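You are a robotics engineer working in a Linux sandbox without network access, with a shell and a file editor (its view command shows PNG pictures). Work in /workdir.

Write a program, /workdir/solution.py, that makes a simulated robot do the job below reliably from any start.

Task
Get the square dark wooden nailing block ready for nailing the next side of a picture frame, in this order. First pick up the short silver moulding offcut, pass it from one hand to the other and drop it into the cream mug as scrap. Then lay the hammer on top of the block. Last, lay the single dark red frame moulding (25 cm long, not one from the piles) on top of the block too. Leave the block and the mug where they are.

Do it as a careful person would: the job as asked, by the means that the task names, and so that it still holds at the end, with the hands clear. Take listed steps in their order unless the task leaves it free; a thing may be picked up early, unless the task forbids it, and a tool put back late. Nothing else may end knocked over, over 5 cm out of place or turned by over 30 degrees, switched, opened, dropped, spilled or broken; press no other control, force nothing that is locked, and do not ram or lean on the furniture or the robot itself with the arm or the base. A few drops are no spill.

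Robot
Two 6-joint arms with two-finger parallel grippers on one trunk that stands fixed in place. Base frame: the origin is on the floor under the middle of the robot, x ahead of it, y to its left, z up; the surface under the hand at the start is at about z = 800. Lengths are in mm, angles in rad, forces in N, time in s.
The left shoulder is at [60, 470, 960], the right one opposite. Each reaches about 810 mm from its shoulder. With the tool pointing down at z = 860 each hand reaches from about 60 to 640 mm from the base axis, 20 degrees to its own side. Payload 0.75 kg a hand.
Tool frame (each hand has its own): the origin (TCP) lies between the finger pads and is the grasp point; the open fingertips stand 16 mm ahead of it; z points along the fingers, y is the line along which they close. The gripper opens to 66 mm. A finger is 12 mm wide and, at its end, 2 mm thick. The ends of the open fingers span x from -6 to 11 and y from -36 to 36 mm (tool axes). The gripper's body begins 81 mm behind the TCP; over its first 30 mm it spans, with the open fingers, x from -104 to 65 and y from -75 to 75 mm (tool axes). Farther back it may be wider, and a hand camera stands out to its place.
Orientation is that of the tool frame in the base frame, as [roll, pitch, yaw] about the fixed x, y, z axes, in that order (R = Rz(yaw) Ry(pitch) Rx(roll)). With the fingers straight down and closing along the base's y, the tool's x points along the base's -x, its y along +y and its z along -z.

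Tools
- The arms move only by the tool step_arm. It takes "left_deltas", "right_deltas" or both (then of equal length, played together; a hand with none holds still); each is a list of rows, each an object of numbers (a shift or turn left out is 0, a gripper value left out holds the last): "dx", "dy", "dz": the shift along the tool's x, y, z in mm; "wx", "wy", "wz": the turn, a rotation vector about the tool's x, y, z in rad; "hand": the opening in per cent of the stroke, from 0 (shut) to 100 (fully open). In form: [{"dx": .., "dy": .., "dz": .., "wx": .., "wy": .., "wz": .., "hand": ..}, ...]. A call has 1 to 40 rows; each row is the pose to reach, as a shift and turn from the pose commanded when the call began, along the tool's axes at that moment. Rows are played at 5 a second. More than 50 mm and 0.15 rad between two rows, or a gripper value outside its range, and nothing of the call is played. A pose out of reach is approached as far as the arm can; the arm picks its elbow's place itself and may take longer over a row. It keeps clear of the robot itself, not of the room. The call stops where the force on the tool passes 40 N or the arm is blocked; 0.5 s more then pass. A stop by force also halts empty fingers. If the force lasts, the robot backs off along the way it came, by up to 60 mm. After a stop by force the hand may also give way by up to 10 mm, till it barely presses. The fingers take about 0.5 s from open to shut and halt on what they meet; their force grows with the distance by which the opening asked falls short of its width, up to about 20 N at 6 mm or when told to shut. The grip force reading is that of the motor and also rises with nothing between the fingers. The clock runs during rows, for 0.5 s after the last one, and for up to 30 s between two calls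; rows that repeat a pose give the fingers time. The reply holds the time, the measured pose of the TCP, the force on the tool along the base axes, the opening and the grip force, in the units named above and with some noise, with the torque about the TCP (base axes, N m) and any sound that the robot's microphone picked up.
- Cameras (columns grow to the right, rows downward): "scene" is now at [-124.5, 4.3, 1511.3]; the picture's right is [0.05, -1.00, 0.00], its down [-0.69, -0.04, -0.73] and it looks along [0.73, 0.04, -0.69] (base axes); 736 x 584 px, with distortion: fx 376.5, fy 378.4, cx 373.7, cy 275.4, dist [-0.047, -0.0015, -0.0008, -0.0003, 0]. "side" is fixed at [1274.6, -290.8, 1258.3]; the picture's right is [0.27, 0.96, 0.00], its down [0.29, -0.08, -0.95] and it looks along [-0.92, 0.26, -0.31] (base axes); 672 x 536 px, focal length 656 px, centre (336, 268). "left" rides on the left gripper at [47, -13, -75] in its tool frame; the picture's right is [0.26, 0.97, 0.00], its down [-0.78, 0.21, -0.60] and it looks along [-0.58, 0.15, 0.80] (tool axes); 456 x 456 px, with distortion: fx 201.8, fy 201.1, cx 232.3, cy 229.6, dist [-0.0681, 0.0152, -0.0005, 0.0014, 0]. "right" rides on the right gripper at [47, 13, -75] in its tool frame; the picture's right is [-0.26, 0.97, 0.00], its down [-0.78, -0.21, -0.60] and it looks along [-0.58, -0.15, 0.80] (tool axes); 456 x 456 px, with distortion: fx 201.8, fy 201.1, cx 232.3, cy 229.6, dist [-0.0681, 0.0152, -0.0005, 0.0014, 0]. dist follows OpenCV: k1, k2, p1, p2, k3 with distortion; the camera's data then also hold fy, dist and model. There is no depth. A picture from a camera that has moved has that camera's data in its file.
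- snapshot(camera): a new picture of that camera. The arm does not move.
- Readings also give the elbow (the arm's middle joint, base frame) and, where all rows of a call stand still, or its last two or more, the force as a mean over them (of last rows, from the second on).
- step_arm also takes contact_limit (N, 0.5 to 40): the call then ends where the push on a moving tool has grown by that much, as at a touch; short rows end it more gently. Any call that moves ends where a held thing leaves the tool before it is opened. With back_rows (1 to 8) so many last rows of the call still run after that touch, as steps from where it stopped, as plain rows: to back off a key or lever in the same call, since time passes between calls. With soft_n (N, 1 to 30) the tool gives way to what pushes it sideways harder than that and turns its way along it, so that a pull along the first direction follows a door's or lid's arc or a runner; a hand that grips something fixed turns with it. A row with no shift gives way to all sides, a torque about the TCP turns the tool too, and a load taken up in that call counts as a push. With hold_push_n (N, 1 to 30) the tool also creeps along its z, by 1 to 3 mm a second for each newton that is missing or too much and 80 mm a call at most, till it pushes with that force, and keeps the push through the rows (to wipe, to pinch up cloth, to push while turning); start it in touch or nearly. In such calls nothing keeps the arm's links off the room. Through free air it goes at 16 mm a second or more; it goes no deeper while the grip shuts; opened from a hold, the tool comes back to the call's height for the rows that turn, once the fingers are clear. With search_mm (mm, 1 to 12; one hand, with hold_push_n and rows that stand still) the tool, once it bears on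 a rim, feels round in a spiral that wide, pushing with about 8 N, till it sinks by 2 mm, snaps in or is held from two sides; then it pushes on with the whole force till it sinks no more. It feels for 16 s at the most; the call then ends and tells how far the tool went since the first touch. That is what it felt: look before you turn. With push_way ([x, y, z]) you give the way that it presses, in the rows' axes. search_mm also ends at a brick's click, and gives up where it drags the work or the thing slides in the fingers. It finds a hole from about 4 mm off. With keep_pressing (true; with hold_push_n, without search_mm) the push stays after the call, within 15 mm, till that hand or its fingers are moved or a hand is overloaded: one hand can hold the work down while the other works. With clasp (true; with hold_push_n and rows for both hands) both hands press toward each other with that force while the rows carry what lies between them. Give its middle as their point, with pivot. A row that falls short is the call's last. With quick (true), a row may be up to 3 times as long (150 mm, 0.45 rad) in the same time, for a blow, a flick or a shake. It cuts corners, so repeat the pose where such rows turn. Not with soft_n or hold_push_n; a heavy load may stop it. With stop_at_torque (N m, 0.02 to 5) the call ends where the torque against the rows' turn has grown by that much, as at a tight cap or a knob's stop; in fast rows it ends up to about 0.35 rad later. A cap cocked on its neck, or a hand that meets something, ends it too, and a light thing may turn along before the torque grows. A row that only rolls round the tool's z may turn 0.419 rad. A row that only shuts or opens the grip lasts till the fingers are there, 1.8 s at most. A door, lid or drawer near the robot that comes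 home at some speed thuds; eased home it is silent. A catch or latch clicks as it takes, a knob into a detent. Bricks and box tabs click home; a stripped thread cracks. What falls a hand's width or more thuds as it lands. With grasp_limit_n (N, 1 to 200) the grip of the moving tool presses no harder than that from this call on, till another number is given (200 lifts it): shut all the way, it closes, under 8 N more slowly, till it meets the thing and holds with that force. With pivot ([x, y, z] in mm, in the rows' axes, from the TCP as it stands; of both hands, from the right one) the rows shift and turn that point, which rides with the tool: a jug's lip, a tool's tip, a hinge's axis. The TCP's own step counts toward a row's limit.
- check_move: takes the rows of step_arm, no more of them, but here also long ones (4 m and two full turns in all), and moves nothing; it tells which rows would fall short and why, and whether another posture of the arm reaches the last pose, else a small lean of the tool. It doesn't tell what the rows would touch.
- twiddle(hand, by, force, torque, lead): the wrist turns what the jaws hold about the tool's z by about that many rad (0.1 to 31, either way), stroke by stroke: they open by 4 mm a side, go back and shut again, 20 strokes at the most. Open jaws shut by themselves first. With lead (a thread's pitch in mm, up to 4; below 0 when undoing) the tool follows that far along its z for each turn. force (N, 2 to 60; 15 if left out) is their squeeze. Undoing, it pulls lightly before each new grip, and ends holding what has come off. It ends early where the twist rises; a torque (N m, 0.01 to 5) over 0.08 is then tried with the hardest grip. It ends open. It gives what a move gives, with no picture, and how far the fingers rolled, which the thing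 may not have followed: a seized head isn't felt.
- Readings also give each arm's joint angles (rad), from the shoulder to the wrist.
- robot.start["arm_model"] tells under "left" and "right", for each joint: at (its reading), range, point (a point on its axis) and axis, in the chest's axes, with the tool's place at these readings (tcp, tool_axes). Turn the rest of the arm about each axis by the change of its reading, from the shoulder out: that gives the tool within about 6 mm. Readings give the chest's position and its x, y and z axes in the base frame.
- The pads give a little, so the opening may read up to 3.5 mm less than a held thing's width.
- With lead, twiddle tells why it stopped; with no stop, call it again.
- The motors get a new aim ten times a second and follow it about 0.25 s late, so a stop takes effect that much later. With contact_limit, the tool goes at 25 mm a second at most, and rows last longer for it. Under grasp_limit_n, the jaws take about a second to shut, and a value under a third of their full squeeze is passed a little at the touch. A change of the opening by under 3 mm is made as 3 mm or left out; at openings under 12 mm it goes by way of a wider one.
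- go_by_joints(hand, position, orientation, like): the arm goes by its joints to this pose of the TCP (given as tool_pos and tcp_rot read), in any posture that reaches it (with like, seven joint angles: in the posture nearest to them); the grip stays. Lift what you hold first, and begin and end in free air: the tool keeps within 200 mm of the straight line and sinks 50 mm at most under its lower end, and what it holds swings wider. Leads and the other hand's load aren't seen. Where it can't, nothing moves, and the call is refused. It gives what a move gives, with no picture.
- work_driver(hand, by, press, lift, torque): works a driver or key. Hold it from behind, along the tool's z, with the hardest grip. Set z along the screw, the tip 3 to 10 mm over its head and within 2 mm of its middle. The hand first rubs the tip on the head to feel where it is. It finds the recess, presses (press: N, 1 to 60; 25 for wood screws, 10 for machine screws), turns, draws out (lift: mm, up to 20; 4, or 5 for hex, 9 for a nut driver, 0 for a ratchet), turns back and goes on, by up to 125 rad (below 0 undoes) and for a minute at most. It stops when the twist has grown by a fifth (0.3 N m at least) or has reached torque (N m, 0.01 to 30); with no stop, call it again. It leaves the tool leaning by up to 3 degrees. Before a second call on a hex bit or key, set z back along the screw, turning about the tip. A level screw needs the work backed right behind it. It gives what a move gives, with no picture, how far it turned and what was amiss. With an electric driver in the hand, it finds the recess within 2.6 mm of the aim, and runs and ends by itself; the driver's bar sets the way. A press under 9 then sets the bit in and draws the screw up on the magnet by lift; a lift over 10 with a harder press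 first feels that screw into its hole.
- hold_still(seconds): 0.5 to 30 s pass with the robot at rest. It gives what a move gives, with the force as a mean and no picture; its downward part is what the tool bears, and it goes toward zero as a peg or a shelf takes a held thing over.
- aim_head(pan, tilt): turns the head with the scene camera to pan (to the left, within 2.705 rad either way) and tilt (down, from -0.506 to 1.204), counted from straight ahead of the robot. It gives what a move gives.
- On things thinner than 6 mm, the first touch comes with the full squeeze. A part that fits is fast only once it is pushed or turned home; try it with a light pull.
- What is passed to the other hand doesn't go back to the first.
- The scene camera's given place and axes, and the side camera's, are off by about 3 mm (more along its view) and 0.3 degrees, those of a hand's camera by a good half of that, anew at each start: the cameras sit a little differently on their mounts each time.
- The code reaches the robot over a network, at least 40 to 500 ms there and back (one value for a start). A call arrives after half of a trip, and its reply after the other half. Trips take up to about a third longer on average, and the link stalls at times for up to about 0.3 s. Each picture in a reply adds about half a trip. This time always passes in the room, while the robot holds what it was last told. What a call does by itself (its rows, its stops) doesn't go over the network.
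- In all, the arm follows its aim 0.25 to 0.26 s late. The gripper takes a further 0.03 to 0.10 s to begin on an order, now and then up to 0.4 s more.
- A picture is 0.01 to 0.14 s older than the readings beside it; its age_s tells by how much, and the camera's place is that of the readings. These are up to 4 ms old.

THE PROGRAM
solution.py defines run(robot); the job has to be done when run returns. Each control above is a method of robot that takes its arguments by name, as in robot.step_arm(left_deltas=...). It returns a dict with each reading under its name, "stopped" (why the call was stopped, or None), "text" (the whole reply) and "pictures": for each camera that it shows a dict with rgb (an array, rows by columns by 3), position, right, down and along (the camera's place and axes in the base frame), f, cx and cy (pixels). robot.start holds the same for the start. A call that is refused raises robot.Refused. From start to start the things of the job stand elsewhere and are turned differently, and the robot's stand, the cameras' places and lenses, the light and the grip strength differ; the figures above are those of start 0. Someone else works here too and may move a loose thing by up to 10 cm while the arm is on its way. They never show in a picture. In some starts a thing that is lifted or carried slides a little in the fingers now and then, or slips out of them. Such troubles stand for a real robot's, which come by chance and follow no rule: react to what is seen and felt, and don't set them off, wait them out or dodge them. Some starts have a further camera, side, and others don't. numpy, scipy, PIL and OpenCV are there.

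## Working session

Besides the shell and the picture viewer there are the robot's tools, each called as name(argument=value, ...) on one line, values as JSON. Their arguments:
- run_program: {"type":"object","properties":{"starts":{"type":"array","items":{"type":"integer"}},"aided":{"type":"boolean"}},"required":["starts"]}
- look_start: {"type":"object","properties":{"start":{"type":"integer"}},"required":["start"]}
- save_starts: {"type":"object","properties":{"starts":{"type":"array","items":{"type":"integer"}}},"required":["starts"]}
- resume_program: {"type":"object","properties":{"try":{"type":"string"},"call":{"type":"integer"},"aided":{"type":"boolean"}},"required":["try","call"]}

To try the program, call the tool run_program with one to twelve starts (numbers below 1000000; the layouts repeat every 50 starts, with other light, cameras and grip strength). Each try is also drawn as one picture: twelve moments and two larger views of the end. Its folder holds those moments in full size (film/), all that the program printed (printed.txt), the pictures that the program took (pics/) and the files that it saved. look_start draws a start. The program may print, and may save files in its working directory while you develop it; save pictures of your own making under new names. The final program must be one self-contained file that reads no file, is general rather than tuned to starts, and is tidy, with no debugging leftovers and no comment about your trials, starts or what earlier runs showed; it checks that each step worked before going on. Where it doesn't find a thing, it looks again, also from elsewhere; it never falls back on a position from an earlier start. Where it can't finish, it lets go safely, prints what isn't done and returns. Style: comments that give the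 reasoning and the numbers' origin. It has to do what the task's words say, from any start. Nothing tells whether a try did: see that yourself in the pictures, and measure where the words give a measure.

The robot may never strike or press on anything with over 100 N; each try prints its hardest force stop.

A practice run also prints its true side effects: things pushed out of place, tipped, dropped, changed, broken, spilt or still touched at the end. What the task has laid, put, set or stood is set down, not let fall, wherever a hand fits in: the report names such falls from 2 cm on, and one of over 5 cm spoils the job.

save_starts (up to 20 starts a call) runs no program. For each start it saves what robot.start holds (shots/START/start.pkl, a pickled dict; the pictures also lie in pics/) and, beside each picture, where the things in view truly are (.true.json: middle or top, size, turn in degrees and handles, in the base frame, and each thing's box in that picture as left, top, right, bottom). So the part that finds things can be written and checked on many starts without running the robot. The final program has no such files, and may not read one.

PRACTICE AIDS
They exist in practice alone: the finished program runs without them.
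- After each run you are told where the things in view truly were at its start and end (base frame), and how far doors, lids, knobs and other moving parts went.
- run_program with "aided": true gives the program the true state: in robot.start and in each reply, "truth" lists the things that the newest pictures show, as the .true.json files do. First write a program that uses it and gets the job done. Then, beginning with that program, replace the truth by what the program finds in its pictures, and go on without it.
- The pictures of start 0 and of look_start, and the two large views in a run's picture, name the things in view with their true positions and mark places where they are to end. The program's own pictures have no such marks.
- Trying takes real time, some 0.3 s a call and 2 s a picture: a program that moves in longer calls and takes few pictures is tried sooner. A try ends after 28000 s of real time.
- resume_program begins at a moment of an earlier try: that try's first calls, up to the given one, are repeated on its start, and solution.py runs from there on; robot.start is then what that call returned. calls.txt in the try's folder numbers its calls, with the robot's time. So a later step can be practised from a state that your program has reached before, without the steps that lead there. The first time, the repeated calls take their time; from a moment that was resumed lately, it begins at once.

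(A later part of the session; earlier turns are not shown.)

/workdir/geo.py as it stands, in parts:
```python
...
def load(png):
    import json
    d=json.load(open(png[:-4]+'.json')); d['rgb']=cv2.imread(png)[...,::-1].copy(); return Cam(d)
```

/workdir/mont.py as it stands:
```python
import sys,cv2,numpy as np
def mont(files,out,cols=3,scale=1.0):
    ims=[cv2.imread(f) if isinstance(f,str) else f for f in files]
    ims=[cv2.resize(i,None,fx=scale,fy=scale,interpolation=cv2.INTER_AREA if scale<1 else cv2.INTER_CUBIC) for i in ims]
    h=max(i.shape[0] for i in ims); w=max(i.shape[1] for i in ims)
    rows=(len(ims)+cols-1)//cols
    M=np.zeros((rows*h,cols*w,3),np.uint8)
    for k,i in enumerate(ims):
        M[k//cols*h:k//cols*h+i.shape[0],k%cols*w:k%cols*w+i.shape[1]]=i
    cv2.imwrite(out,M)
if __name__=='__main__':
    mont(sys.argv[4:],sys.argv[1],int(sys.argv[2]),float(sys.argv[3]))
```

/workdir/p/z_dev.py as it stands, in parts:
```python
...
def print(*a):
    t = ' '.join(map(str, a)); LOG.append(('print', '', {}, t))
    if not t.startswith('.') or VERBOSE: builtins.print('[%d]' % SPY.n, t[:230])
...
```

```bash
cd /workdir && cat p/g_job.py
```

```text
# --------------------------------------------------------------------------------------------------- job

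TRIES = 6
# The giving fingers close behind the offcut's middle, yet on its 40 mm long lip; the taking fingers come over
# the other end and keep their tips some 15 mm clear of them.
GIVER_BEHIND, TAKER_AHEAD = 13.0, 26.0


class Job:
    def __init__(self, robot):
        self.bench = Bench()
        self.rig = Rig(robot, self.bench)
        self.found = None    # what the last survey found; None once the hands have been at work since
        self.first = None    # the first scene picture, and where the sticks lay in it
        self.empty_mug = self.mug_now = None
        self.passed = False
        self.delivered = set()    # what a hand has let go of, on purpose, where it belongs

    # ---- looking

    def survey(self):
        """Finds everything in the scene picture, with the hands out of the way."""
        self.withdraw()
        self.rig.call('aim_head', pan=0.0, tilt=0.8)
        view, found = self.rig.view('scene'), set()
        if self.first:
            view.compare(*self.first)
        for shape in (BLOCK, MUG):
            if not self.bench.locate(view, shape):
                self.look_around(shape)
            self.bench.mask(view, shape)
        mouth = box(steps(30, 2), steps(30, 2), (0,))
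        mouth = self.bench.where[MUG].apply(mouth[np.linalg.norm(mouth, axis=1) < 30])
        self.mug_now = sample(view.log, view.project(mouth)[None])[0]
        if not self.passed:
            self.empty_mug = self.mug_now
        if self.offcut_in_mug():
            self.bench.where.pop(OFFCUT, None)
        for stick in (MOULDING, HAMMER, OFFCUT):
            if not (stick is OFFCUT and self.offcut_in_mug()) and self.bench.locate(view, stick):
                self.bench.mask(view, stick)
                found.add(stick)
        self.found = found
        if not self.first and len(found) == 3:
            self.first = view, {stick: self.bench.where[stick] for stick in found}

    def offcut_in_mug(self):
        """The offcut and its shadow change most of what shows of the mug's inside; grain changes next to none."""
        return np.mean(np.abs(self.mug_now - self.empty_mug).max(axis=1) > 0.12) > 0.25

    def other_views(self):
        """Views from elsewhere, each with the region to search: the head turned, then each hand from above."""
        self.rig.move({arm: arm.park.shifted((-100, 60 * arm.outward, 30)) for arm in self.rig.arms})
        for pan in (0.3, -0.3):
            self.rig.call('aim_head', pan=pan, tilt=0.9)
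            yield self.rig.view('scene'), WORK_AREA
        for arm, x in product(self.rig.arms, (300, 420, 540)):
            self.rig.move({other: other.park for other in self.rig.arms} |
                          {arm: Pose([x, 250 * arm.outward, 1020], tool_axes(0))})
            yield self.rig.view(arm.side), (arm.pose.p + (40, 0, 0), (160, 280))

    def look_around(self, shape):
        for view, region in self.other_views():
            if shape is not BLOCK:
                self.bench.mask(view, BLOCK)
            if self.bench.locate(view, shape, region):
                return self.withdraw()
        raise Lost(f'the {shape.name} is nowhere to be seen')

    def look_at_stick(self, arm, stick, pose):
        """The stick's pose as the hand's camera has it, that is, with the error of this hand's readings."""
        view, pivot = self.rig.view(arm.side), pose.apply(stick.balance)
        view.on_block[:] = self.bench.depth_on_block(pivot) > 0
        fits = []
        for rest in stick.rests:
            poses = [stick.rolled(pose, rest).turned(turn('z', yaw), pivot) for yaw in steps(0.3, 0.07)]
            for found in view.search(stick, poses, box(steps(45, 5), steps(45, 5), (0,)), 4, keep=3):
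                fit = view.refine(stick, found, (8, 8, 4, 0.05, 0.05, 0.1), 7, stick.balance)
                fits.append(fit._replace(score=fit.score + 0.04 * (rest is stick.rest(pose))))
        fit = best_of(fits)
        if fit.seen < 0.25 or fit.quality < self.bench.least_quality(view, stick, pose) - 0.22:
            raise Setback(f'the {stick.name} is not where it was seen')
        # Height and slope are better known from what it rests on than from one picture.
        shift = (fit.pose.apply(stick.balance) - pivot) * (1, 1, 0)
        return stick.rolled(pose, stick.rest(fit.pose)).turned(turn('z', fit.pose.yaw - pose.yaw), pivot).shifted(shift)

    def look_at_offer(self, giver, taker, pose, anchor, span):
        """The offered offcut's pose as the taking hand sees it, or None.

        End-on the offcut is small, so it is first found together with the fingers that hold it, then alone, as it
        may have slid in them. Only the place is taken over: the turns are too weakly seen.
        """
        view, axes = self.rig.view(taker.side), taker.pose.R
        fingers = [giver.held.inv().apply(part) for part in finger_parts(giver.width, FINGER)]
        with_fingers = Shape('offer', OFFCUT.parts + fingers, OFFCUT.colour)
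        fit = Fit(pose, 0, 0, 0)
        for shape, shifts, reach in ((with_fingers, box(steps(span, 4), steps(span, 4), steps(30, 10)), 3.0),
                                     (OFFCUT, box(steps(9, 1.5), steps(6, 1.5), steps(20, 4)), 1.5)):
            poses = [fit.pose.turned(spin(axes @ tilt), fit.pose.apply(anchor)) for tilt in box(*[steps(0.11, 0.11)] * 3)]
            fit = best_of(view.refine(shape, found, (15, 15, 15, 0.15, 0.15, 0.15), 1.33 * reach, anchor)
                          for found in view.search(shape, poses, shifts @ axes.T, reach))
        return pose.shifted(fit.pose.apply(anchor) - pose.apply(anchor)) if fit.quality > 0.5 else None

    def look_at_mug(self, arm):
        """The mug's place as the hand's camera has it."""
        view, mug = self.rig.view(arm.side), self.bench.where[MUG]
        view.hide([box((-56, 56), (-19, 19), (-13, 13))], arm.pose @ arm.held)
        fit = best_of(view.refine(MUG, found, (8, 8, 4, 0.04, 0.04, 0.01), 5)
                      for found in view.search(MUG, [mug], box(steps(130, 2.5), steps(130, 2.5), (0,)), 2, keep=3))
        if fit.seen < 0.4 or fit.quality < 0.75:
            return False
        self.bench.where[MUG] = flat([*fit.pose.p[:2], MUG_RIM], 0)
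        return True

    # ---- handling

    def withdraw(self):
        """Sets down what a hand still holds, then takes both hands up and aside."""
        for arm in self.rig.arms:
            if arm.load:
                self.bench.where[arm.load], arm.load = arm.pose @ arm.held, None
                arm.sink(arm.pose.raised(TABLE - arm.pose.p[2]))
            if arm.width < 35:
                arm.release()
        low = [arm for arm in self.rig.arms if arm.pose.p[2] < MUG_RIM + 60]
        if low:    # together, as they may be close to each other
            rise = MUG_RIM + 70 - min(arm.pose.p[2] for arm in low)
            self.rig.move({arm: arm.pose.raised(rise) for arm in low}, 14)
        self.rig.move({arm: arm.park for arm in self.rig.arms}, opening=STROKE)

    def pick(self, arm, stick, grip):
        """Comes down on the stick, looking at each stage, since it may be moved meanwhile; then grips it."""
        surveyed = pose = self.bench.where[stick]
        # Lower than 35 mm the fingers hide the hammer's head.
        for height in (140, 70, 35) if stick is HAMMER else (140, 65, 25, 8):
            above = grip.tool(stick, pose).raised(height)
            arm.move(above, 25 if height > 100 else 12, opening=stick.opening)
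            if height < 50:
                arm.settle(above)
            last, pose = pose, self.look_at_stick(arm, stick, pose)
            along, *across = last.inv().apply(pose.apply(stick.balance)) - stick.balance
            if height < 100 and (abs(along) > 30 or np.hypot(*across) > 15):
                raise Setback(f'the {stick.name} has been moved')
        if stick is MOULDING:    # the hand sees only its far end, and no better than the scene camera
            pose = pose.shifted(0.5 * pose.inv().apply(surveyed.p)[0] * pose.R[:, 0])
        tool = grip.tool(stick, pose)
        arm.settle(tool.raised(8))
        arm.sink(tool.raised(-20 if is_level(pose) else -5))    # under what leans, there is nothing to touch
        self.bench.carried.add(stick)
        arm.fingers(0)
        rest = min([stick.rest(pose)] + stick.rests, key=lambda rest: abs(rest.width - arm.width))
        if abs(rest.width - arm.width) > 5:
            raise Setback(f'the fingers did not close on the {stick.name} as planned')
        # Closing centres the stick between the pads; only along its length does the hand's true place count.
        slide = (arm.pose.p - tool.p) @ pose.R[:, 0] * pose.R[:, 0]
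        arm.take_load(stick, tool.shifted(slide).inv() @ stick.rolled(pose, rest))
        lowest = pose.apply(stick.spine)[:, 2].min() - 4
        lifted = arm.pose.raised(BLOCK_TOP + CARRY - lowest)
        arm.move(lifted, 10)
        arm.settle(lifted)

    def hand_over(self, giver, taker):
        """Offers the offcut over the free table before the block, its free end sloping up toward the taker."""
        for sideways in (40, 0, 80):    # another try gets another background
            offer = Pose(self.bench.where[BLOCK].p + (-215, sideways * giver.outward, 65),
                         tool_axes(-giver.outward * np.pi / 2, np.radians(50)))
            giver.move(offer)
            giver.settle(offer)
            held = self.take_over(giver, taker)
            if held:
                giver.release(20)
                taker.take_load(OFFCUT, held)
                giver.move(giver.pose.backed(70), 12)
                return
            taker.release(30)
            taker.move(taker.pose.backed(110), 12)
        giver.move(Pose(offer.p, tool_axes(offer.yaw + np.pi)))
        raise Setback('the hands did not meet')

    def take_over(self, giver, taker):
        """Brings the taker end-on over the offcut and shuts it; gives the offcut's pose in it, or None."""
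        pose = giver.pose @ giver.held
        free_end = -np.sign(giver.held.R[0, 0])
        on_edge = giver.load_width < 23
        # The taker closes crosswise to the giver. On a mitred end, its pads keep toward the long outer face.
        width = FACE_UP.width if on_edge else ON_EDGE.width
        anchor = np.array([free_end * TAKER_AHEAD, 0 if on_edge else -4, 0])
        z = -free_end * pose.R[:, 0]
        y = unit(np.cross(z, (-1, 0, 0)))    # its camera is toward the robot, where it has room and sees the table
        axes = np.c_[np.cross(y, z), y, z]

        def tool():
            return Pose(pose.apply(anchor) - PAD_X * axes[:, 0], axes)

        taker.move(tool().backed(140), opening=width + 35)
        for distance, span in ((75, 36), (45, 24), (15, 12)):
            taker.move(tool().backed(distance), 12)
            taker.settle(tool().backed(distance))
            seen = self.look_at_offer(giver, taker, pose, anchor, span)
            if seen is None and distance == 45:
                return None
            pose = seen or pose
            taker.settle(tool().backed(distance))
        taker.move(tool(), 8)
        taker.settle(tool())
        taker.fingers(0)
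        return tool().inv() @ pose if abs(taker.width - width) < 5 else None

    def drop_into_mug(self, arm):
        """Hangs the offcut straight down, dips it most of the way into the mug and lets go."""
        lead = arm.held.R[:, 0] * np.sign(arm.held.R[2, 0])
        end = arm.held.p + OFFCUT.half * lead

        def over_mug(yaw, height):
            axes = tool_axes(yaw, np.arctan2(lead[0], lead[2]))
            return Pose(self.bench.where[MUG].p + height * UP - axes @ end, axes)

        yaw = min(steps(np.pi, 0.1), key=lambda yaw: posture_cost(arm, over_mug(yaw, 30)))
        upright = Pose(arm.pose.p, over_mug(yaw, 0).R)
        arm.move(upright.raised(MUG_RIM + 35 - upright.apply(end)[2]), 14)
        for attempt in range(4):
            arm.move(over_mug(yaw, 25 + 20 * attempt))    # from higher up, the camera sees more
            before = self.bench.where[MUG]
            if not self.look_at_mug(arm):
                continue
            arm.move(over_mug(yaw, 25), 14)
            arm.settle(over_mug(yaw, 25))
            if np.linalg.norm(self.bench.where[MUG].p - before.p) > 10 and self.look_at_mug(arm):
                arm.settle(over_mug(yaw, 25))
            arm.sink(over_mug(yaw, -65), 20)
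            if arm.pose.apply(end)[2] < MUG_RIM - 25:    # otherwise it has met the rim
                arm.release(16)
                arm.move(arm.pose.raised(90), 12)
                return
            arm.move(arm.pose.raised(45), 12)
        raise Setback('the offcut did not go into the mug')

    def scrap_offcut(self):
        mug = self.bench.where[MUG]
        taker, giver = sorted(self.rig.arms, key=lambda arm: np.linalg.norm(arm.shoulder - mug.p))
        if self.passed:    # it does not go back to the first hand; held at a slant, it can be hung into the mug
            self.pick(taker, OFFCUT, min(pick_options(self.bench, taker, OFFCUT, PITCHES[-1:], GIVER_BEHIND))[1])
        else:
            self.pick(giver, OFFCUT, min(pick_options(self.bench, giver, OFFCUT, PITCHES, GIVER_BEHIND))[1])
            self.hand_over(giver, taker)
            self.passed = True
            giver.move(giver.park, opening=STROKE)
        self.drop_into_mug(taker)

    def carry(self, arm, goal):
        """Takes the load straight to goal, or over the top if the hand or the load would come near the mug."""
        def gap(tool):
            centres, radii = arm.balls(tool, arm.width)
            spine = (tool @ arm.held).apply(arm.load.spine)
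            return min((self.bench.gap_to_mug(centres) - radii).min(), self.bench.gap_to_mug(spine).min() - 9)

        if min(map(gap, arm.path(arm.pose, goal, 20))) < min(20, gap(arm.pose) - 2, gap(goal) - 2):
            detour = MUG_RIM + 35 - BLOCK_TOP - CARRY
            arm.move(arm.pose.raised(detour), 12)
            arm.move(goal.raised(detour), 18)
        arm.move(goal, 18)

    def pull_closer(self, stick):
        _, arm, tool, opening, drag = plan_pull(self.bench, self.rig.arms, stick)
        surveyed = pose = self.bench.where[stick]
        for height in (140, 60):
            arm.move((pose @ surveyed.inv() @ tool).raised(height), 25 if height > 100 else 12, opening)
            pose = self.look_at_stick(arm, stick, pose)
        tool = pose @ surveyed.inv() @ tool
        arm.move(tool.raised(25), 12)
        arm.settle(tool.raised(25))
        arm.sink(tool.raised(-20))
        arm.fingers(0)
        arm.move(arm.pose.shifted(drag).raised(6), 10)    # raising the aim takes the weight off the fingertips
        arm.fingers(opening)
        arm.move(arm.pose.backed(-8).raised(70), 12)

    def plan_within_reach(self, stick):
        """A hand that leans far sideways for reach holds badly, so what lies that far out is first drawn closer."""
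        for pulls_left in (2, 1, 0):
            plan, pose = plan_transfer(self.bench, self.rig.arms, stick), self.bench.where[stick]
            mild = plan.grip._replace(roll=np.clip(plan.grip.roll, -0.2, 0.2))
            if plan.arm.stretch(mild.tool(stick, pose)) < MAX_STRETCH or not pulls_left or not is_level(pose):
                return plan
            self.pull_closer(stick)
            self.survey()
            self.found = None

    def lay_on_block(self, stick):
        _, arm, grip, release, place = self.plan_within_reach(stick)
        self.pick(arm, stick, grip)
        self.carry(arm, release.above(stick, place))
        # The block is loose too. Partly hidden, it is less exactly found, so only a clear shift counts.
        block, view = self.bench.where[BLOCK], self.rig.view('scene')
        view.hide(stick.parts, arm.pose @ arm.held)
        if self.bench.locate(view, BLOCK) and np.linalg.norm(self.bench.where[BLOCK].p - block.p) > 20:
            place = self.bench.where[BLOCK] @ block.inv() @ place
            self.carry(arm, release.above(stick, place))
        arm.settle(release.above(stick, place))
        tool = release.tool(stick, place)
        arm.move(tool.raised(12), 8)
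        arm.sink(tool.raised(-20))
        arm.release()
        self.bench.where[stick] = place
        arm.move(arm.pose.raised(70), 12)

    # ---- the steps, each until it holds

    def is_done(self, stick):
        if self.found is None:
            self.survey()
        if stick is OFFCUT and self.offcut_in_mug():
            return True
        if stick not in self.found:
            self.look_around(stick)
            self.found.add(stick)
        # What has only fallen onto the block is taken up again and set down.
        return stick is not OFFCUT and stick in self.delivered and self.bench.lies_on_block(stick)

    def see_through(self, stick):
        """Returns whether the stick is where it belongs."""
        for tries_left in range(TRIES, -1, -1):
            try:
                if self.is_done(stick):
                    return True
                if tries_left:
                    self.found = None
                    self.delivered.discard(stick)
                    if stick is OFFCUT:
                        self.scrap_offcut()
                    else:
                        self.lay_on_block(stick)
                    self.delivered.add(stick)
            except Setback as setback:
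                print(f'Setback: {setback}.')
            except Lost as lost:
                print(f'{lost}.'.capitalize())
                if stick in self.delivered:
                    print(f'The {stick.name} was let go of in its place, but no picture confirms that it is there.')
                return stick in self.delivered
        return False


def run(robot):
    job = Job(robot)
    # The hammer comes up once more, as laying the moulding must not have pushed it off.
    todo = [(OFFCUT, 'the offcut from hand to hand and into the mug'), (HAMMER, 'the hammer onto the block'),
            (MOULDING, 'the moulding onto the block'), (HAMMER, 'the last check of the hammer')]
    while todo and job.see_through(todo[0][0]):
        todo.pop(0)
    for _ in range(2):
        try:
            job.withdraw()
            break
        except Setback as setback:
            print(f'The hands are not clear: {setback}.')
    print('Not done: ' + '; '.join(what for _, what in todo) + '.' if todo else 'Done.')
```

```bash
cd /workdir && cat p/z_dev.py build.py ed.py pr.py calls.py sh.py; ls runs
```

```text
# ---------------------------------------------------------------- dev only
import pickle, time, sys, builtins
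LOG = []; TR = {}
KEY = {'silver offcut': 'silver', 'red moulding': 'twenty', 'hammer': 'hammer', 'mug': 'mug', 'block': 'nailinT'}
def print(*a):
    t = ' '.join(map(str, a)); LOG.append(('print', '', {}, t))
    if not t.startswith('.') or VERBOSE: builtins.print('[%d]' % SPY.n, t[:230])
VERBOSE = False
class Spy:
    def __init__(s, robot):
        s._r = robot; s.start = robot.start; s.Refused = robot.Refused; s.n = 0; s.last = robot.start
        LOG.append(('start', '', {}, robot.start))
    def __getattr__(s, name):
        f = getattr(s._r, name)
        def g(**k):
            r = f(**k); s.n += 1
            fr = sys._getframe(1); st = []
            while fr and len(st) < 8: st.append(fr.f_code.co_name); fr = fr.f_back
            tag = next((n for n in st if n not in ('view', 'call', 'move', 'settle', 'fingers', 'release', 'g', 'w', 'sink', 'play')), '')
            LOG.append((name, tag, k, r))
            if name == 'snapshot':
                r['reading'] = s.last
                for t in r.get('truth', []): TR[t['name'][:6] + ('T' if 'top' in t else '')] = t
            else: s.last = r
            if r['stopped'] and 'as much as was asked' not in r['text'] or 'out of reach' in r['text'] or 'thud' in r['text']:
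                print('!!', tag, [l[:110] for l in r['text'].split('\n') if not l.startswith(('left_', 'right_', 'chest', 'head', 't:', 'left joints', 'right joints'))])
            return r
        return g
def truepose(shape):
    t = TR.get(KEY[shape.name])
    if t is None: return None
    if shape is BLOCK: return flat(t['top'], np.radians(t['yaw'] + 90))
    p = flat(t['centre'], np.radians(t['yaw']))
    return flat([*p.apply([-19, 0, 0])[:2], MUG_RIM], 0) if shape is MUG else Pose(p.apply([0, -3 * (shape is HAMMER), 0]), p.R)
def err(shape, pose):
    t = truepose(shape)
    if t is None or pose is None: return str(pose)
    a = getattr(shape, 'balance', np.zeros(3))
    d = t.inv().apply(pose.apply(a)) - a
    return '%s(%.0f %.0f %.0f y%.0f r%.0f|t%s)' % (shape.name[:3], *d, np.degrees(wrap(pose.yaw - t.yaw)), np.degrees(np.arctan2(pose.R[2, 1], pose.R[2, 2])), TR[KEY[shape.name]].get('tilt'))
LASTFIT = []
_best = best_of
def best_of(fits):
    f = _best(fits); LASTFIT.append('q%.2f/%.1f' % (f.quality, f.seen)); return f
def hook(cls, name, after):
    f = getattr(cls, name)
    def w(*a, **k):
        del LASTFIT[:]
        try: r = f(*a, **k)
        except Setback: print('.' + name, 'setback', LASTFIT[-2:]); raise
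        after(r, *a, **k); return r
    setattr(cls, name, w)
def inhand(tag, job, arm):
    if TR and arm.load:
        job.rig.view(arm.side); print('.' + tag, err(arm.load, arm.pose @ arm.held), 'w', arm.width)
hook(Job, 'survey', lambda r, j: print('.survey', *[err(s, j.bench.where[s]) for s in (BLOCK, MUG, *j.found)], *LASTFIT, 'mug', j.offcut_in_mug()))
hook(Job, 'look_at_stick', lambda r, j, arm, s, p: print('.look', err(s, r), *LASTFIT))
hook(Job, 'look_at_offer', lambda r, j, g, t, p, a, sp: print('.offer', r and np.round(t.pose.R.T @ (r.p - p.p)), *LASTFIT))
hook(Job, 'look_at_mug', lambda r, j, arm: print('.mug', r, err(MUG, j.bench.where[MUG]), err(OFFCUT, arm.pose @ arm.held), *LASTFIT))
hook(Job, 'pick', lambda r, j, arm, s, g: inhand('lifted %s w%d p%.0f r%.0f' % (arm.side, g.way, *np.degrees(g[2:])), j, arm))
hook(Job, 'pull_closer', lambda r, j, s: print('pulled', s.name))
hook(Arm, 'sink', lambda r, a, g, *k: print('.sink', r, 'left %.0f' % (a.pose.p[2] - g.p[2]), 'xy', (a.pose.p - g.p)[:2].round(), 'Fz', a.rig.reading[a.side + '_wrist_force'][2]))
hook(Job, 'carry', lambda r, j, arm, g: inhand('carried', j, arm))
hook(Job, 'hand_over', lambda r, j, g, t: inhand('passed', j, t))
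_run = run
def run(robot):
    global SPY
    SPY = Spy(robot); t0 = time.process_time()
    try: _run(SPY)
    finally:
        print('t', SPY.last['t'], 'cpu %.0f' % (time.process_time() - t0)); pickle.dump(LOG, open('log.pkl', 'wb'))
import sys,glob
parts=sorted(glob.glob('p/[a-g]_*.py'))+['p/%s.py'%a for a in sys.argv[1:]]
open('solution.py','w').write(''.join(open(f).read() for f in parts))
compile(open('solution.py').read(),'solution.py','exec')
def sub(f,a,b):
    s=open(f).read(); assert s.count(a)==1,(f,a[:60],s.count(a)); open(f,'w').write(s.replace(a,b))
def between(f,a,b,new):
    s=open(f).read(); i=s.index(a); j=s.index(b,i); open(f,'w').write(s[:i]+new+s[j:])
import pickle,sys,re
# pr.py RUN [from [to]]
run=sys.argv[1]; a=int(sys.argv[2]) if len(sys.argv)>2 else 0; b=int(sys.argv[3]) if len(sys.argv)>3 else 9999
n=0; print('==',run)
for name,tag,k,r in pickle.load(open(f'runs/{run}/log.pkl','rb')):
    if name=='print':
        if r.startswith('.survey') and n>5: r=re.sub(r'(blo|mug)\([^)]*\) ','',r)
        if a<=n<=b: print(n,r[:170])
    elif name!='start': n+=1
import pickle,sys,numpy as np
L=pickle.load(open(f'runs/{sys.argv[1]}/log.pkl','rb')); a=int(sys.argv[2]); b=int(sys.argv[3]); side=sys.argv[4] if len(sys.argv)>4 else None
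n=0
for name,tag,k,r in L:
    if name=='print':
        if a<=n<=b: print('      #',r[:200])
        continue
    if name!='start': n+=1
    if not a<=n<=b: continue
    if name=='snapshot': print(n,'snap',tag,k['camera']); continue
    for s in ('left','right'):
        if s+'_deltas' in k and (side is None or s[0]==side):
            print(n,s[0],'t',r['t'],'rows',len(k[s+'_deltas']),r[s+'_tool_pos'],'F',r[s+'_wrist_force'],'w',r[s+'_gripper_width'],r[s+'_gripper_force'],(r['stopped'] or '')[:70], [l for l in r['text'].split('\n') if 'sound' in l or 'thud' in l])
# sh.py RUN cols scale n1 n2 .. : pictures by call number (scene cropped round the block)
import pickle,sys,cv2,numpy as np
from mont import mont
L=pickle.load(open(f'runs/{sys.argv[1]}/log.pkl','rb')); n=0; o=[]
for name,tag,k,r in L:
    if name not in('print','start'): n+=1
    if name=='snapshot' and (str(n) in sys.argv[4:] or tag in sys.argv[4:]):
        c=k['camera']; im=r['pictures'][c]['rgb'][...,::-1]
        if c=='scene': im=cv2.resize(im[170:410,170:570],None,fx=1.5,fy=1.5,interpolation=cv2.INTER_CUBIC)
        im=np.ascontiguousarray((255*(im/255.)**0.7).astype(np.uint8)); cv2.putText(im,f'{n} {tag} {c}',(3,14),0,0.5,(0,255,0),1); o.append(im)
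mont(o,'v/m.png',int(sys.argv[2]),float(sys.argv[3]))
003_start0
004_start1
005_start14
005_start3
006_start10
006_start11
006_start17
006_start2
006_start4
006_start5
006_start6
006_start7
006_start8
006_start9
007_start0
007_start5
008_start0
008_start11
008_start15
008_start17
008_start3
008_start37
008_start4
008_start8
009_start15
009_start17
009_start3
009_start8
```

```bash
cd /workdir && python pr.py 009_start3 | cut -c1-190; ls runs/009_start3 runs/009_start3/film
```

```text
== 009_start3
3 .survey blo(5 4 0 y1 r0|tNone) mug(4 2 -0 y-0 r-0|t0) sil(-6 -8 0 y1 r0|t0) ham(-0 4 0 y-1 r0|t0) red(9 4 0 y-0 r0|t0) q1.00/1.0 q1.00/1.0 q1.00/1.0 q0.96/1.0 q0.99/1.0 m
5 .look sil(3 -6 0 y-3 r0|t0) q0.99/1.0
7 .look sil(0 -3 0 y-4 r0|t0) q1.00/1.0
9 .look sil(-1 -2 0 y-4 r0|t0) q1.00/1.0
11 .look sil(-2 -2 0 y-4 r0|t0) q0.99/1.0
12 .sink True left 20 xy [-0.  1.] Fz 16.7
16 .lifted left w-1 p0 r0 sil(-1 -1 1 y-3 r-0|t3) w 28.8
21 .offer [-16.  -0.   2.] q0.73/0.9 q0.95/1.0
26 .offer [ 3.  1. -4.] q0.74/0.9 q0.78/1.0
33 .offer [-4. -4.  0.] q0.76/0.9 q0.92/1.0
39 .passed sil(-1 -13 4 y-5 r-1|t50) w 17.0
43 .mug True mug(-6 7 0 y0 r0|t0) sil(-9 -1 -1 y-135 r-22|t92) q0.98/0.7
45 .mug True mug(-8 7 0 y0 r0|t0) sil(-9 -1 -1 y-148 r-29|t92) q1.00/0.7
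55 .sink False left -3 xy [0. 1.] Fz 6.4
61 .survey ham(-0 4 0 y-1 r0|t0) red(9 3 0 y-0 r0|t0) q1.00/1.0 q1.00/1.0 q1.00/1.0 q0.96/1.0 mug True
63 .look ham(-13 5 0 y-2 r0|t0) q0.97/0.6
65 .look ham(-11 6 0 y-3 r0|t0) q0.93/0.4
69 .sink True left 29 xy [-0.  0.] Fz 11.6
73 pulled hammer
77 .survey ham(-1 3 -0 y-0 r0|t0) red(9 3 0 y-0 r0|t0) q1.00/1.0 q1.00/1.0 q1.00/1.0 q0.95/1.0 mug True
79 .look ham(-7 -4 -0 y0 r0|t0) q0.95/0.9
81 .look ham(-3 -4 -0 y-1 r0|t0) q0.93/1.0
85 .look ham(-1 -4 -0 y-0 r0|t0) q0.90/1.0
90 .sink True left 17 xy [3. 0.] Fz 14.1
94 .lifted right w1 p20 r0 ham(-0 -3 -3 y-0 r0|t1) w 17.0
98 .carried ham(-3 -3 1 y0 r0|t3) w 17.0
103 .sink True left 20 xy [4. 4.] Fz 13.6
109 .survey ham(-27 2 -4 y-3 r0|t2) red(9 3 0 y-0 r0|t0) q0.99/1.0 q1.00/1.0 q1.00/1.0 q0.89/0.7 mug True
111 .look red(4 7 0 y-3 r0|t0) q1.00/0.8
113 .look red(18 5 0 y-2 r0|t0) q1.00/0.7
115 .look red(18 4 0 y-2 r0|t0) q1.00/0.6
117 .look red(7 5 0 y-3 r0|t0) q0.99/0.6
123 .sink True left 21 xy [ 2. -1.] Fz 23.1
124 !! pick ['stops so far: 1, the hardest at 59 N', 'stopped in row 1 (left hand): the force on the tool passed its limit at 59 N (the readings are from after the ']
124 .pick setback []
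124 Setback: the fingers did not close on the red moulding as planned.
128 .survey ham(23 -1 -4 y-2 r0|t2) red(11 3 0 y-0 r0|t0) q0.99/1.0 q1.00/1.0 q1.00/1.0 q0.85/0.9 mug True
130 .look red(6 7 0 y-2 r0|t0) q1.00/0.8
132 .look red(7 5 0 y-2 r0|t0) q1.00/0.7
134 .look red(25 4 0 y-2 r0|t0) q1.00/0.7
139 .look red(21 4 0 y-2 r0|t0) q1.00/0.6
145 .sink True left 21 xy [ 2. -2.] Fz 19.4
146 !! pick ['stops so far: 2, the hardest at 59 N', 'stopped in row 1 (left hand): the force on the tool passed its limit at 48 N (the readings are from after the ']
146 .pick setback []
146 Setback: the fingers did not close on the red moulding as planned.
150 .survey ham(23 -1 -4 y-2 r0|t2) red(8 4 0 y1 r0|t0) q0.99/1.0 q1.00/1.0 q1.00/1.0 q0.85/0.9 mug True
152 .look red(6 8 0 y-2 r0|t0) q1.00/0.8
154 .look red(6 5 0 y-2 r0|t0) q1.00/0.7
156 .look red(22 4 0 y-2 r0|t0) q1.00/0.7
159 .look red(15 5 0 y-2 r0|t0) q1.00/0.6
165 .sink True left 21 xy [ 2. -2.] Fz 19.1
166 !! pick ['stops so far: 3, the hardest at 59 N', 'stopped in row 1 (left hand): the force on the tool passed its limit at 59 N (the readings are from after the ']
166 .pick setback []
166 Setback: the fingers did not close on the red moulding as planned.
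170 .survey ham(23 -1 -4 y-2 r0|t2) red(10 3 0 y-0 r0|t0) q0.99/1.0 q1.00/1.0 q1.00/1.0 q0.85/0.9 mug True
172 .look red(6 7 0 y-3 r0|t0) q1.00/0.8
174 .look red(7 5 0 y-3 r0|t0) q1.00/0.7
176 .look red(25 3 0 y-2 r0|t0) q1.00/0.7
179 .look red(14 5 0 y-3 r0|t0) q1.00/0.6
183 .sink True left 21 xy [ 2. -1.] Fz 14.6
184 !! pick ['stops so far: 4, the hardest at 59 N', 'stopped in row 1 (left hand): the force on the tool passed its limit at 51 N (the readings are from after the ']
187 .lifted left w1 p5 r0 red(16 -3 82 y-2 r0|t0) w 30.1
189 .carried red(44 -206 97 y-18 r-0|t0) w 30.1
194 .sink True left 20 xy [-0. -1.] Fz 14.6
200 .survey ham(-29 -0 -4 y-2 r0|t2) red(8 3 0 y0 r0|t0) q0.99/1.0 q1.00/1.0 q1.00/1.0 q0.90/0.7 mug True
202 .look red(6 7 0 y-2 r0|t0) q1.00/0.8
204 .look red(7 5 0 y-2 r0|t0) q1.00/0.7
209 .look red(21 3 0 y-2 r0|t0) q1.00/0.7
212 .look red(15 4 0 y-2 r0|t0) q1.00/0.6
217 .sink True left 22 xy [ 3. -2.] Fz 12.4
218 !! pick ['stops so far: 5, the hardest at 59 N', 'stopped in row 1 (left hand): the force on the tool passed its limit at 53 N (the readings are from after the ']
219 !! pick ['stops so far: 5, the hardest at 59 N', 'stopped in row 8 (left hand): the held thing left the tool; the commanded pose is now the measured one']
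219 .pick setback []
219 Setback: stopped in row 8 (left hand): the held thing left the tool; the commanded pose is now the measured one.
225 .sink True left 34 xy [ 2. -3.] Fz 21.5
230 .survey ham(-28 -0 -4 y-2 r0|t2) red(10 5 0 y2 r90|t90) q0.99/1.0 q1.00/1.0 q0.96/1.0 q0.92/0.7 mug True
232 .look red(-17 17 -6 y-2 r0|t90) q0.88/0.7
234 .look red(7 5 0 y-2 r90|t90) q0.98/0.8
237 .look red(18 5 0 y-3 r90|t90) q1.00/0.7
239 .look red(-2 7 0 y-2 r90|t90) q0.86/0.6
244 .sink True left 21 xy [ 2. -3.] Fz 15.3
245 !! pick ['stops so far: 6, the hardest at 59 N', 'stopped in row 1 (left hand): the force on the tool passed its limit at 53 N (the readings are from after the ']
248 .lifted left w1 p10 r0 red(5 -3 70 y-4 r1|t90) w 33.3
250 .carried red(19 -238 92 y-21 r-1|t90) w 33.3
255 .sink True left 20 xy [ 1. -2.] Fz 12.9
261 .survey ham(12 1 -4 y-0 r180|t2) red(32 -306 30 y-11 r90|t90) q0.99/1.0 q1.00/1.0 q0.87/0.8 q0.80/0.5 mug True
262 Done.
262 t 456.6 cpu 48
runs/009_start3:
calls.txt
film
film.png
log.pkl
pics
printed.txt
solution.py

runs/009_start3/film:
00_0s.png
01_23s.png
02_61s.png
03_88s.png
04_108s.png
05_156s.png
06_187s.png
07_253s.png
08_305s.png
09_356s.png
10_435s.png
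11_457s.png
```

```bash
cd /workdir && python calls.py 009_start3 116 126 l; python calls.py 009_start3 176 187 l; python calls.py 009_start3 11 15 l;  python calls.py 009_start3 85 93 r; python - <<'E'
import pickle
L=pickle.load(open('runs/009_start3/log.pkl','rb'));n=0
for name,tag,k,r in L:
    if name not in('print','start'): n+=1
    if n in (124,) and name=='step_arm': print(r['text']); print(k)
E
```

```text
116 l t 221.1 rows 3 [415.2, 247.4, 824.2] F [2.0, -2.9, 5.7] w 57.8 0.1  []
117 snap look_at_stick left
      # .look red(7 5 0 y-3 r0|t0) q0.99/0.6
118 l t 222.9 rows 2 [408.3, 249.5, 818.0] F [15.7, -7.2, 1.5] w 57.6 0.1  []
119 l t 224.2 rows 2 [402.1, 246.3, 817.7] F [12.8, -7.4, -6.7] w 57.8 0.0  []
120 l t 225.4 rows 2 [402.0, 245.8, 824.0] F [7.5, -4.4, -7.6] w 57.8 0.0  []
121 l t 226.8 rows 3 [408.2, 243.4, 824.8] F [3.0, -2.7, 3.6] w 57.8 0.0  []
122 l t 228.2 rows 3 [407.3, 245.2, 818.5] F [-7.7, 3.0, 9.0] w 57.8 0.0  []
123 l t 229.4 rows 2 [407.6, 245.1, 818.4] F [-11.4, 6.4, 23.1] w 58.2 1.3  []
      # .sink True left 21 xy [ 2. -1.] Fz 23.1
124 l t 230.5 rows 2 [407.4, 252.4, 818.1] F [1.7, -2.7, -0.1] w 46.2 0.0 stopped in row 1 (left hand): the force on the tool passed its limit a []
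      # !! pick ['stops so far: 1, the hardest at 59 N', 'stopped in row 1 (left hand): the force on the tool passed its limit at 59 N (the readings are from after the ']
      # .pick setback []
      # Setback: the fingers did not close on the red moulding as planned.
125 l t 233.7 rows 12 [405.0, 254.7, 953.4] F [-0.2, -0.2, -9.8] w 46.2 0.1  []
126 l t 236.9 rows 12 [332.4, 471.7, 1080.1] F [1.4, -0.3, -8.3] w 65.9 0.0  []
176 snap look_at_stick left
      # .look red(25 3 0 y-2 r0|t0) q1.00/0.7
177 l t 320.8 rows 3 [408.5, 286.3, 821.3] F [-12.0, 5.9, 4.3] w 57.9 0.0  []
178 l t 322.0 rows 2 [416.7, 284.0, 824.1] F [-12.2, 5.2, 0.7] w 57.9 0.0  []
179 snap look_at_stick left
      # .look red(14 5 0 y-3 r0|t0) q1.00/0.6
180 l t 323.8 rows 2 [404.6, 285.8, 816.9] F [14.9, -7.1, -2.7] w 57.9 0.0  []
181 l t 325.0 rows 2 [401.1, 282.8, 823.4] F [12.8, -5.8, -5.6] w 57.9 0.0  []
182 l t 326.4 rows 3 [405.1, 280.8, 822.4] F [4.9, -3.3, 4.3] w 57.9 0.0  []
183 l t 327.9 rows 3 [404.4, 281.5, 817.9] F [-2.4, 2.0, 14.6] w 57.9 0.1  []
      # .sink True left 21 xy [ 2. -1.] Fz 14.6
184 l t 329.0 rows 2 [402.5, 289.8, 816.9] F [-1.2, 0.6, 0.9] w 29.0 33.2 stopped in row 1 (left hand): the force on the tool passed its limit a []
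      # !! pick ['stops so far: 4, the hardest at 59 N', 'stopped in row 1 (left hand): the force on the tool passed its limit at 51 N (the readings are from after the ']
185 l t 331.8 rows 10 [399.5, 291.7, 887.3] F [0.1, 0.2, -9.5] w 30.1 0.2  []
186 l t 333.0 rows 2 [402.3, 289.8, 898.7] F [3.2, -2.9, -6.7] w 30.1 0.1  []
187 snap inhand left
      # .lifted left w1 p5 r0 red(16 -3 82 y-2 r0|t0) w 30.1
11 snap look_at_stick left
      # .look sil(-2 -2 0 y-4 r0|t0) q0.99/1.0
12 l t 26.6 rows 2 [382.9, 422.1, 816.1] F [3.6, 0.0, 16.7] w 57.8 0.1  []
      # .sink True left 20 xy [-0.  1.] Fz 16.7
13 l t 28.1 rows 2 [383.6, 424.0, 816.1] F [6.5, 2.1, 18.3] w 28.6 32.8  []
14 l t 30.9 rows 10 [376.9, 422.2, 880.7] F [0.8, -1.0, -10.1] w 28.8 33.0  []
15 l t 32.1 rows 2 [383.7, 422.8, 897.9] F [-1.3, -1.0, -9.9] w 28.8 33.2  []
85 snap look_at_stick right
      # .look ham(-1 -4 -0 y-0 r0|t0) q0.90/1.0
86 r t 166.0 rows 3 [542.3, -257.3, 829.6] F [4.5, 3.2, 6.3] w 45.6 0.0  []
87 r t 167.2 rows 2 [538.7, -259.3, 822.4] F [3.6, 2.3, 2.1] w 45.6 0.0  []
88 r t 168.4 rows 2 [537.4, -260.3, 822.3] F [-13.8, -9.2, -0.1] w 45.6 0.1  []
89 r t 169.8 rows 3 [542.4, -257.8, 817.7] F [4.8, 3.3, 6.2] w 45.6 0.0  []
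90 r t 171.0 rows 2 [541.7, -258.0, 815.2] F [5.6, 3.5, 14.1] w 45.8 0.4  []
      # .sink True left 17 xy [3. 0.] Fz 14.1
91 r t 172.4 rows 2 [537.9, -257.6, 814.7] F [3.4, 4.9, 15.6] w 17.0 33.2  []
92 r t 175.0 rows 9 [531.0, -261.8, 855.4] F [-0.6, 0.2, -11.9] w 17.0 33.2  []
93 r t 176.5 rows 3 [538.6, -257.7, 896.3] F [6.6, 3.4, -9.0] w 17.0 33.0  []
t: 230.5
left_tool_pos: [407.4, 252.4, 818.1]
left_tcp_rot: [3.133, 0.182, -2.957]
left_wrist_force: [1.7, -2.7, -0.1]
left_mean force: [-14.12, 8.54, 26.2]
left_torque: [-0.28, -0.18, 0.07]
left_gripper_width: 46.2
left_gripper_force: 0.0
left_joint angles: [0.627, 0.374, 0.0, 1.943, -0.208, 0.719, 0.962]
left_elbow: [193.2, 373.0, 1218.0]
right_tool_pos: [327.0, -474.7, 1081.9]
right_tcp_rot: [3.098, 0.016, -3.141]
right_wrist_force: [4.1, 0.5, 4.3]
right_mean force: [3.14, -0.07, -0.94]
right_torque: [-0.04, 0.44, 0.02]
right_gripper_width: 65.9
right_gripper_force: 0.0
right_joint angles: [-0.051, -0.311, 0.0, 1.822, 0.044, 1.618, -0.049]
right_elbow: [25.2, -467.9, 1263.9]
left joints allow a turn about the tool's z of: [4.014, -2.094]
chest position: [-0.1, 0.0, 960.0]
chest axes: [[1.0, 0.0, 0.0], [0.0, 1.0, 0.0], [0.0, 0.0, 1.0]]
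head pan, tilt: [0.002, 0.798]
stops so far: 1, the hardest at 59 N
stopped in row 1 (left hand): the force on the tool passed its limit at 59 N (the readings are from after the stop); the commanded pose is now the measured one
{'left_deltas': [{'hand': 0.0}, {'hand': 0.0}]}
```

```bash
cd /workdir && python sh.py 009_start3 3 1.0 113 117 179 239 109 261 && python calls.py 009_start17 0 30 l | head -60
```

```text
1 l t 4.0 rows 17 [331.2, 470.8, 1076.4] F [10.6, -1.8, 2.9] w 66.0 0.1  []
3 snap survey scene
      # .survey blo(-1 -2 0 y1 r0|tNone) mug(-0 -4 -0 y-0 r0|t0) sil(-1 1 0 y-2 r0|t0) ham(1 4 0 y-0 r0|t0) red(2 0 0 y0 r0|t0) q0.87/1.0 q1.00/1.0 q1.00/1.0 q0.99/1.0 q0.99/1.0 mug False
4 l t 19.1 rows 20 [426.1, 483.1, 962.1] F [-13.2, -0.6, -1.5] w 58.1 0.0  []
5 snap look_at_stick left
      # .look sil(15 4 0 y-0 r0|t0) q0.98/1.0
6 l t 21.5 rows 8 [426.2, 499.1, 884.6] F [1.0, -0.9, 6.5] w 58.1 0.0  []
7 snap look_at_stick left
      # .look sil(6 5 0 y-1 r0|t0) q0.99/1.0
8 l t 23.4 rows 5 [423.8, 491.7, 840.7] F [0.6, 0.7, 5.7] w 58.1 0.1  []
9 snap look_at_stick left
      # .look sil(2 4 0 y-2 r0|t0) q1.00/1.0
10 l t 24.9 rows 3 [423.9, 487.1, 823.5] F [1.9, 0.2, 7.3] w 58.1 0.0  []
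11 snap look_at_stick left
      # .look sil(0 4 0 y-2 r0|t0) q1.00/1.0
12 l t 26.2 rows 2 [425.7, 486.1, 816.5] F [3.3, 1.9, 16.8] w 58.5 1.9  []
      # .sink True left 20 xy [1. 1.] Fz 16.8
13 l t 28.0 rows 2 [421.9, 484.8, 815.9] F [-3.2, 1.6, 20.9] w 29.3 32.9  []
14 l t 30.6 rows 10 [418.0, 484.2, 875.2] F [-1.2, 0.3, 1.6] w 0.0 26.1 stopped in row 8 (left hand): the held thing left the tool; the comman []
      # !! pick ['stopped in row 8 (left hand): the held thing left the tool; the commanded pose is now the measured one']
      # .pick setback []
      # Setback: the silver offcut slipped in the left hand.
15 l t 31.8 rows 2 [418.0, 484.2, 875.2] F [-0.9, -0.2, -0.5] w 18.0 0.0  []
16 l t 34.0 rows 8 [417.1, 483.9, 954.5] F [2.2, -0.5, -8.1] w 18.0 0.0  []
17 l t 38.6 rows 20 [328.5, 470.1, 1081.0] F [2.7, 1.1, -6.7] w 65.8 0.0  []
19 snap survey scene
      # .survey blo(-1 -2 0 y1 r0|tNone) mug(-0 -4 -0 y-0 r0|t0) sil(0 2 0 y-4 r0|t0) ham(1 4 0 y-1 r0|t0) red(2 0 0 y0 r0|t0) q0.87/1.0 q1.00/1.0 q1.00/1.0 q0.99/1.0 q0.99/1.0 mug False
20 l t 46.6 rows 18 [412.2, 487.0, 966.6] F [-10.8, -1.8, -0.8] w 57.9 0.1  []
21 snap look_at_stick left
      # .look sil(16 3 0 y-0 r0|t0) q0.98/1.0
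22 l t 49.3 rows 9 [410.9, 502.4, 884.2] F [1.6, -1.2, 6.3] w 57.9 0.1  []
23 snap look_at_stick left
      # .look sil(6 5 0 y-1 r0|t0) q0.99/1.0
24 l t 51.2 rows 5 [408.9, 493.6, 840.6] F [1.4, 1.1, 5.6] w 57.9 0.1  []
25 snap look_at_stick left
      # .look sil(2 4 0 y-2 r0|t0) q1.00/1.0
26 l t 52.7 rows 3 [408.9, 488.8, 823.5] F [2.7, 0.7, 6.0] w 57.9 0.1  []
27 snap look_at_stick left
      # .look sil(0 5 0 y-2 r0|t0) q0.99/1.0
28 l t 54.0 rows 2 [410.5, 487.9, 816.7] F [0.3, 1.3, 16.9] w 58.3 0.9  []
      # .sink True left 21 xy [0. 1.] Fz 16.9
29 l t 55.0 rows 2 [408.5, 486.6, 816.2] F [6.1, 2.5, 2.8] w 36.1 3.5 stopped in row 1 (left hand): the force on the tool passed its limit a []
      # !! pick ['stops so far: 1, the hardest at 45 N', 'stopped in row 1 (left hand): the force on the tool passed its limit at 45 N (the readings are from after the ']
      # .pick setback []
      # Setback: the fingers did not close on the silver offcut as planned.
30 l t 58.0 rows 12 [406.3, 485.7, 954.7] F [3.1, 0.5, -8.1] w 30.4 0.0  []
```

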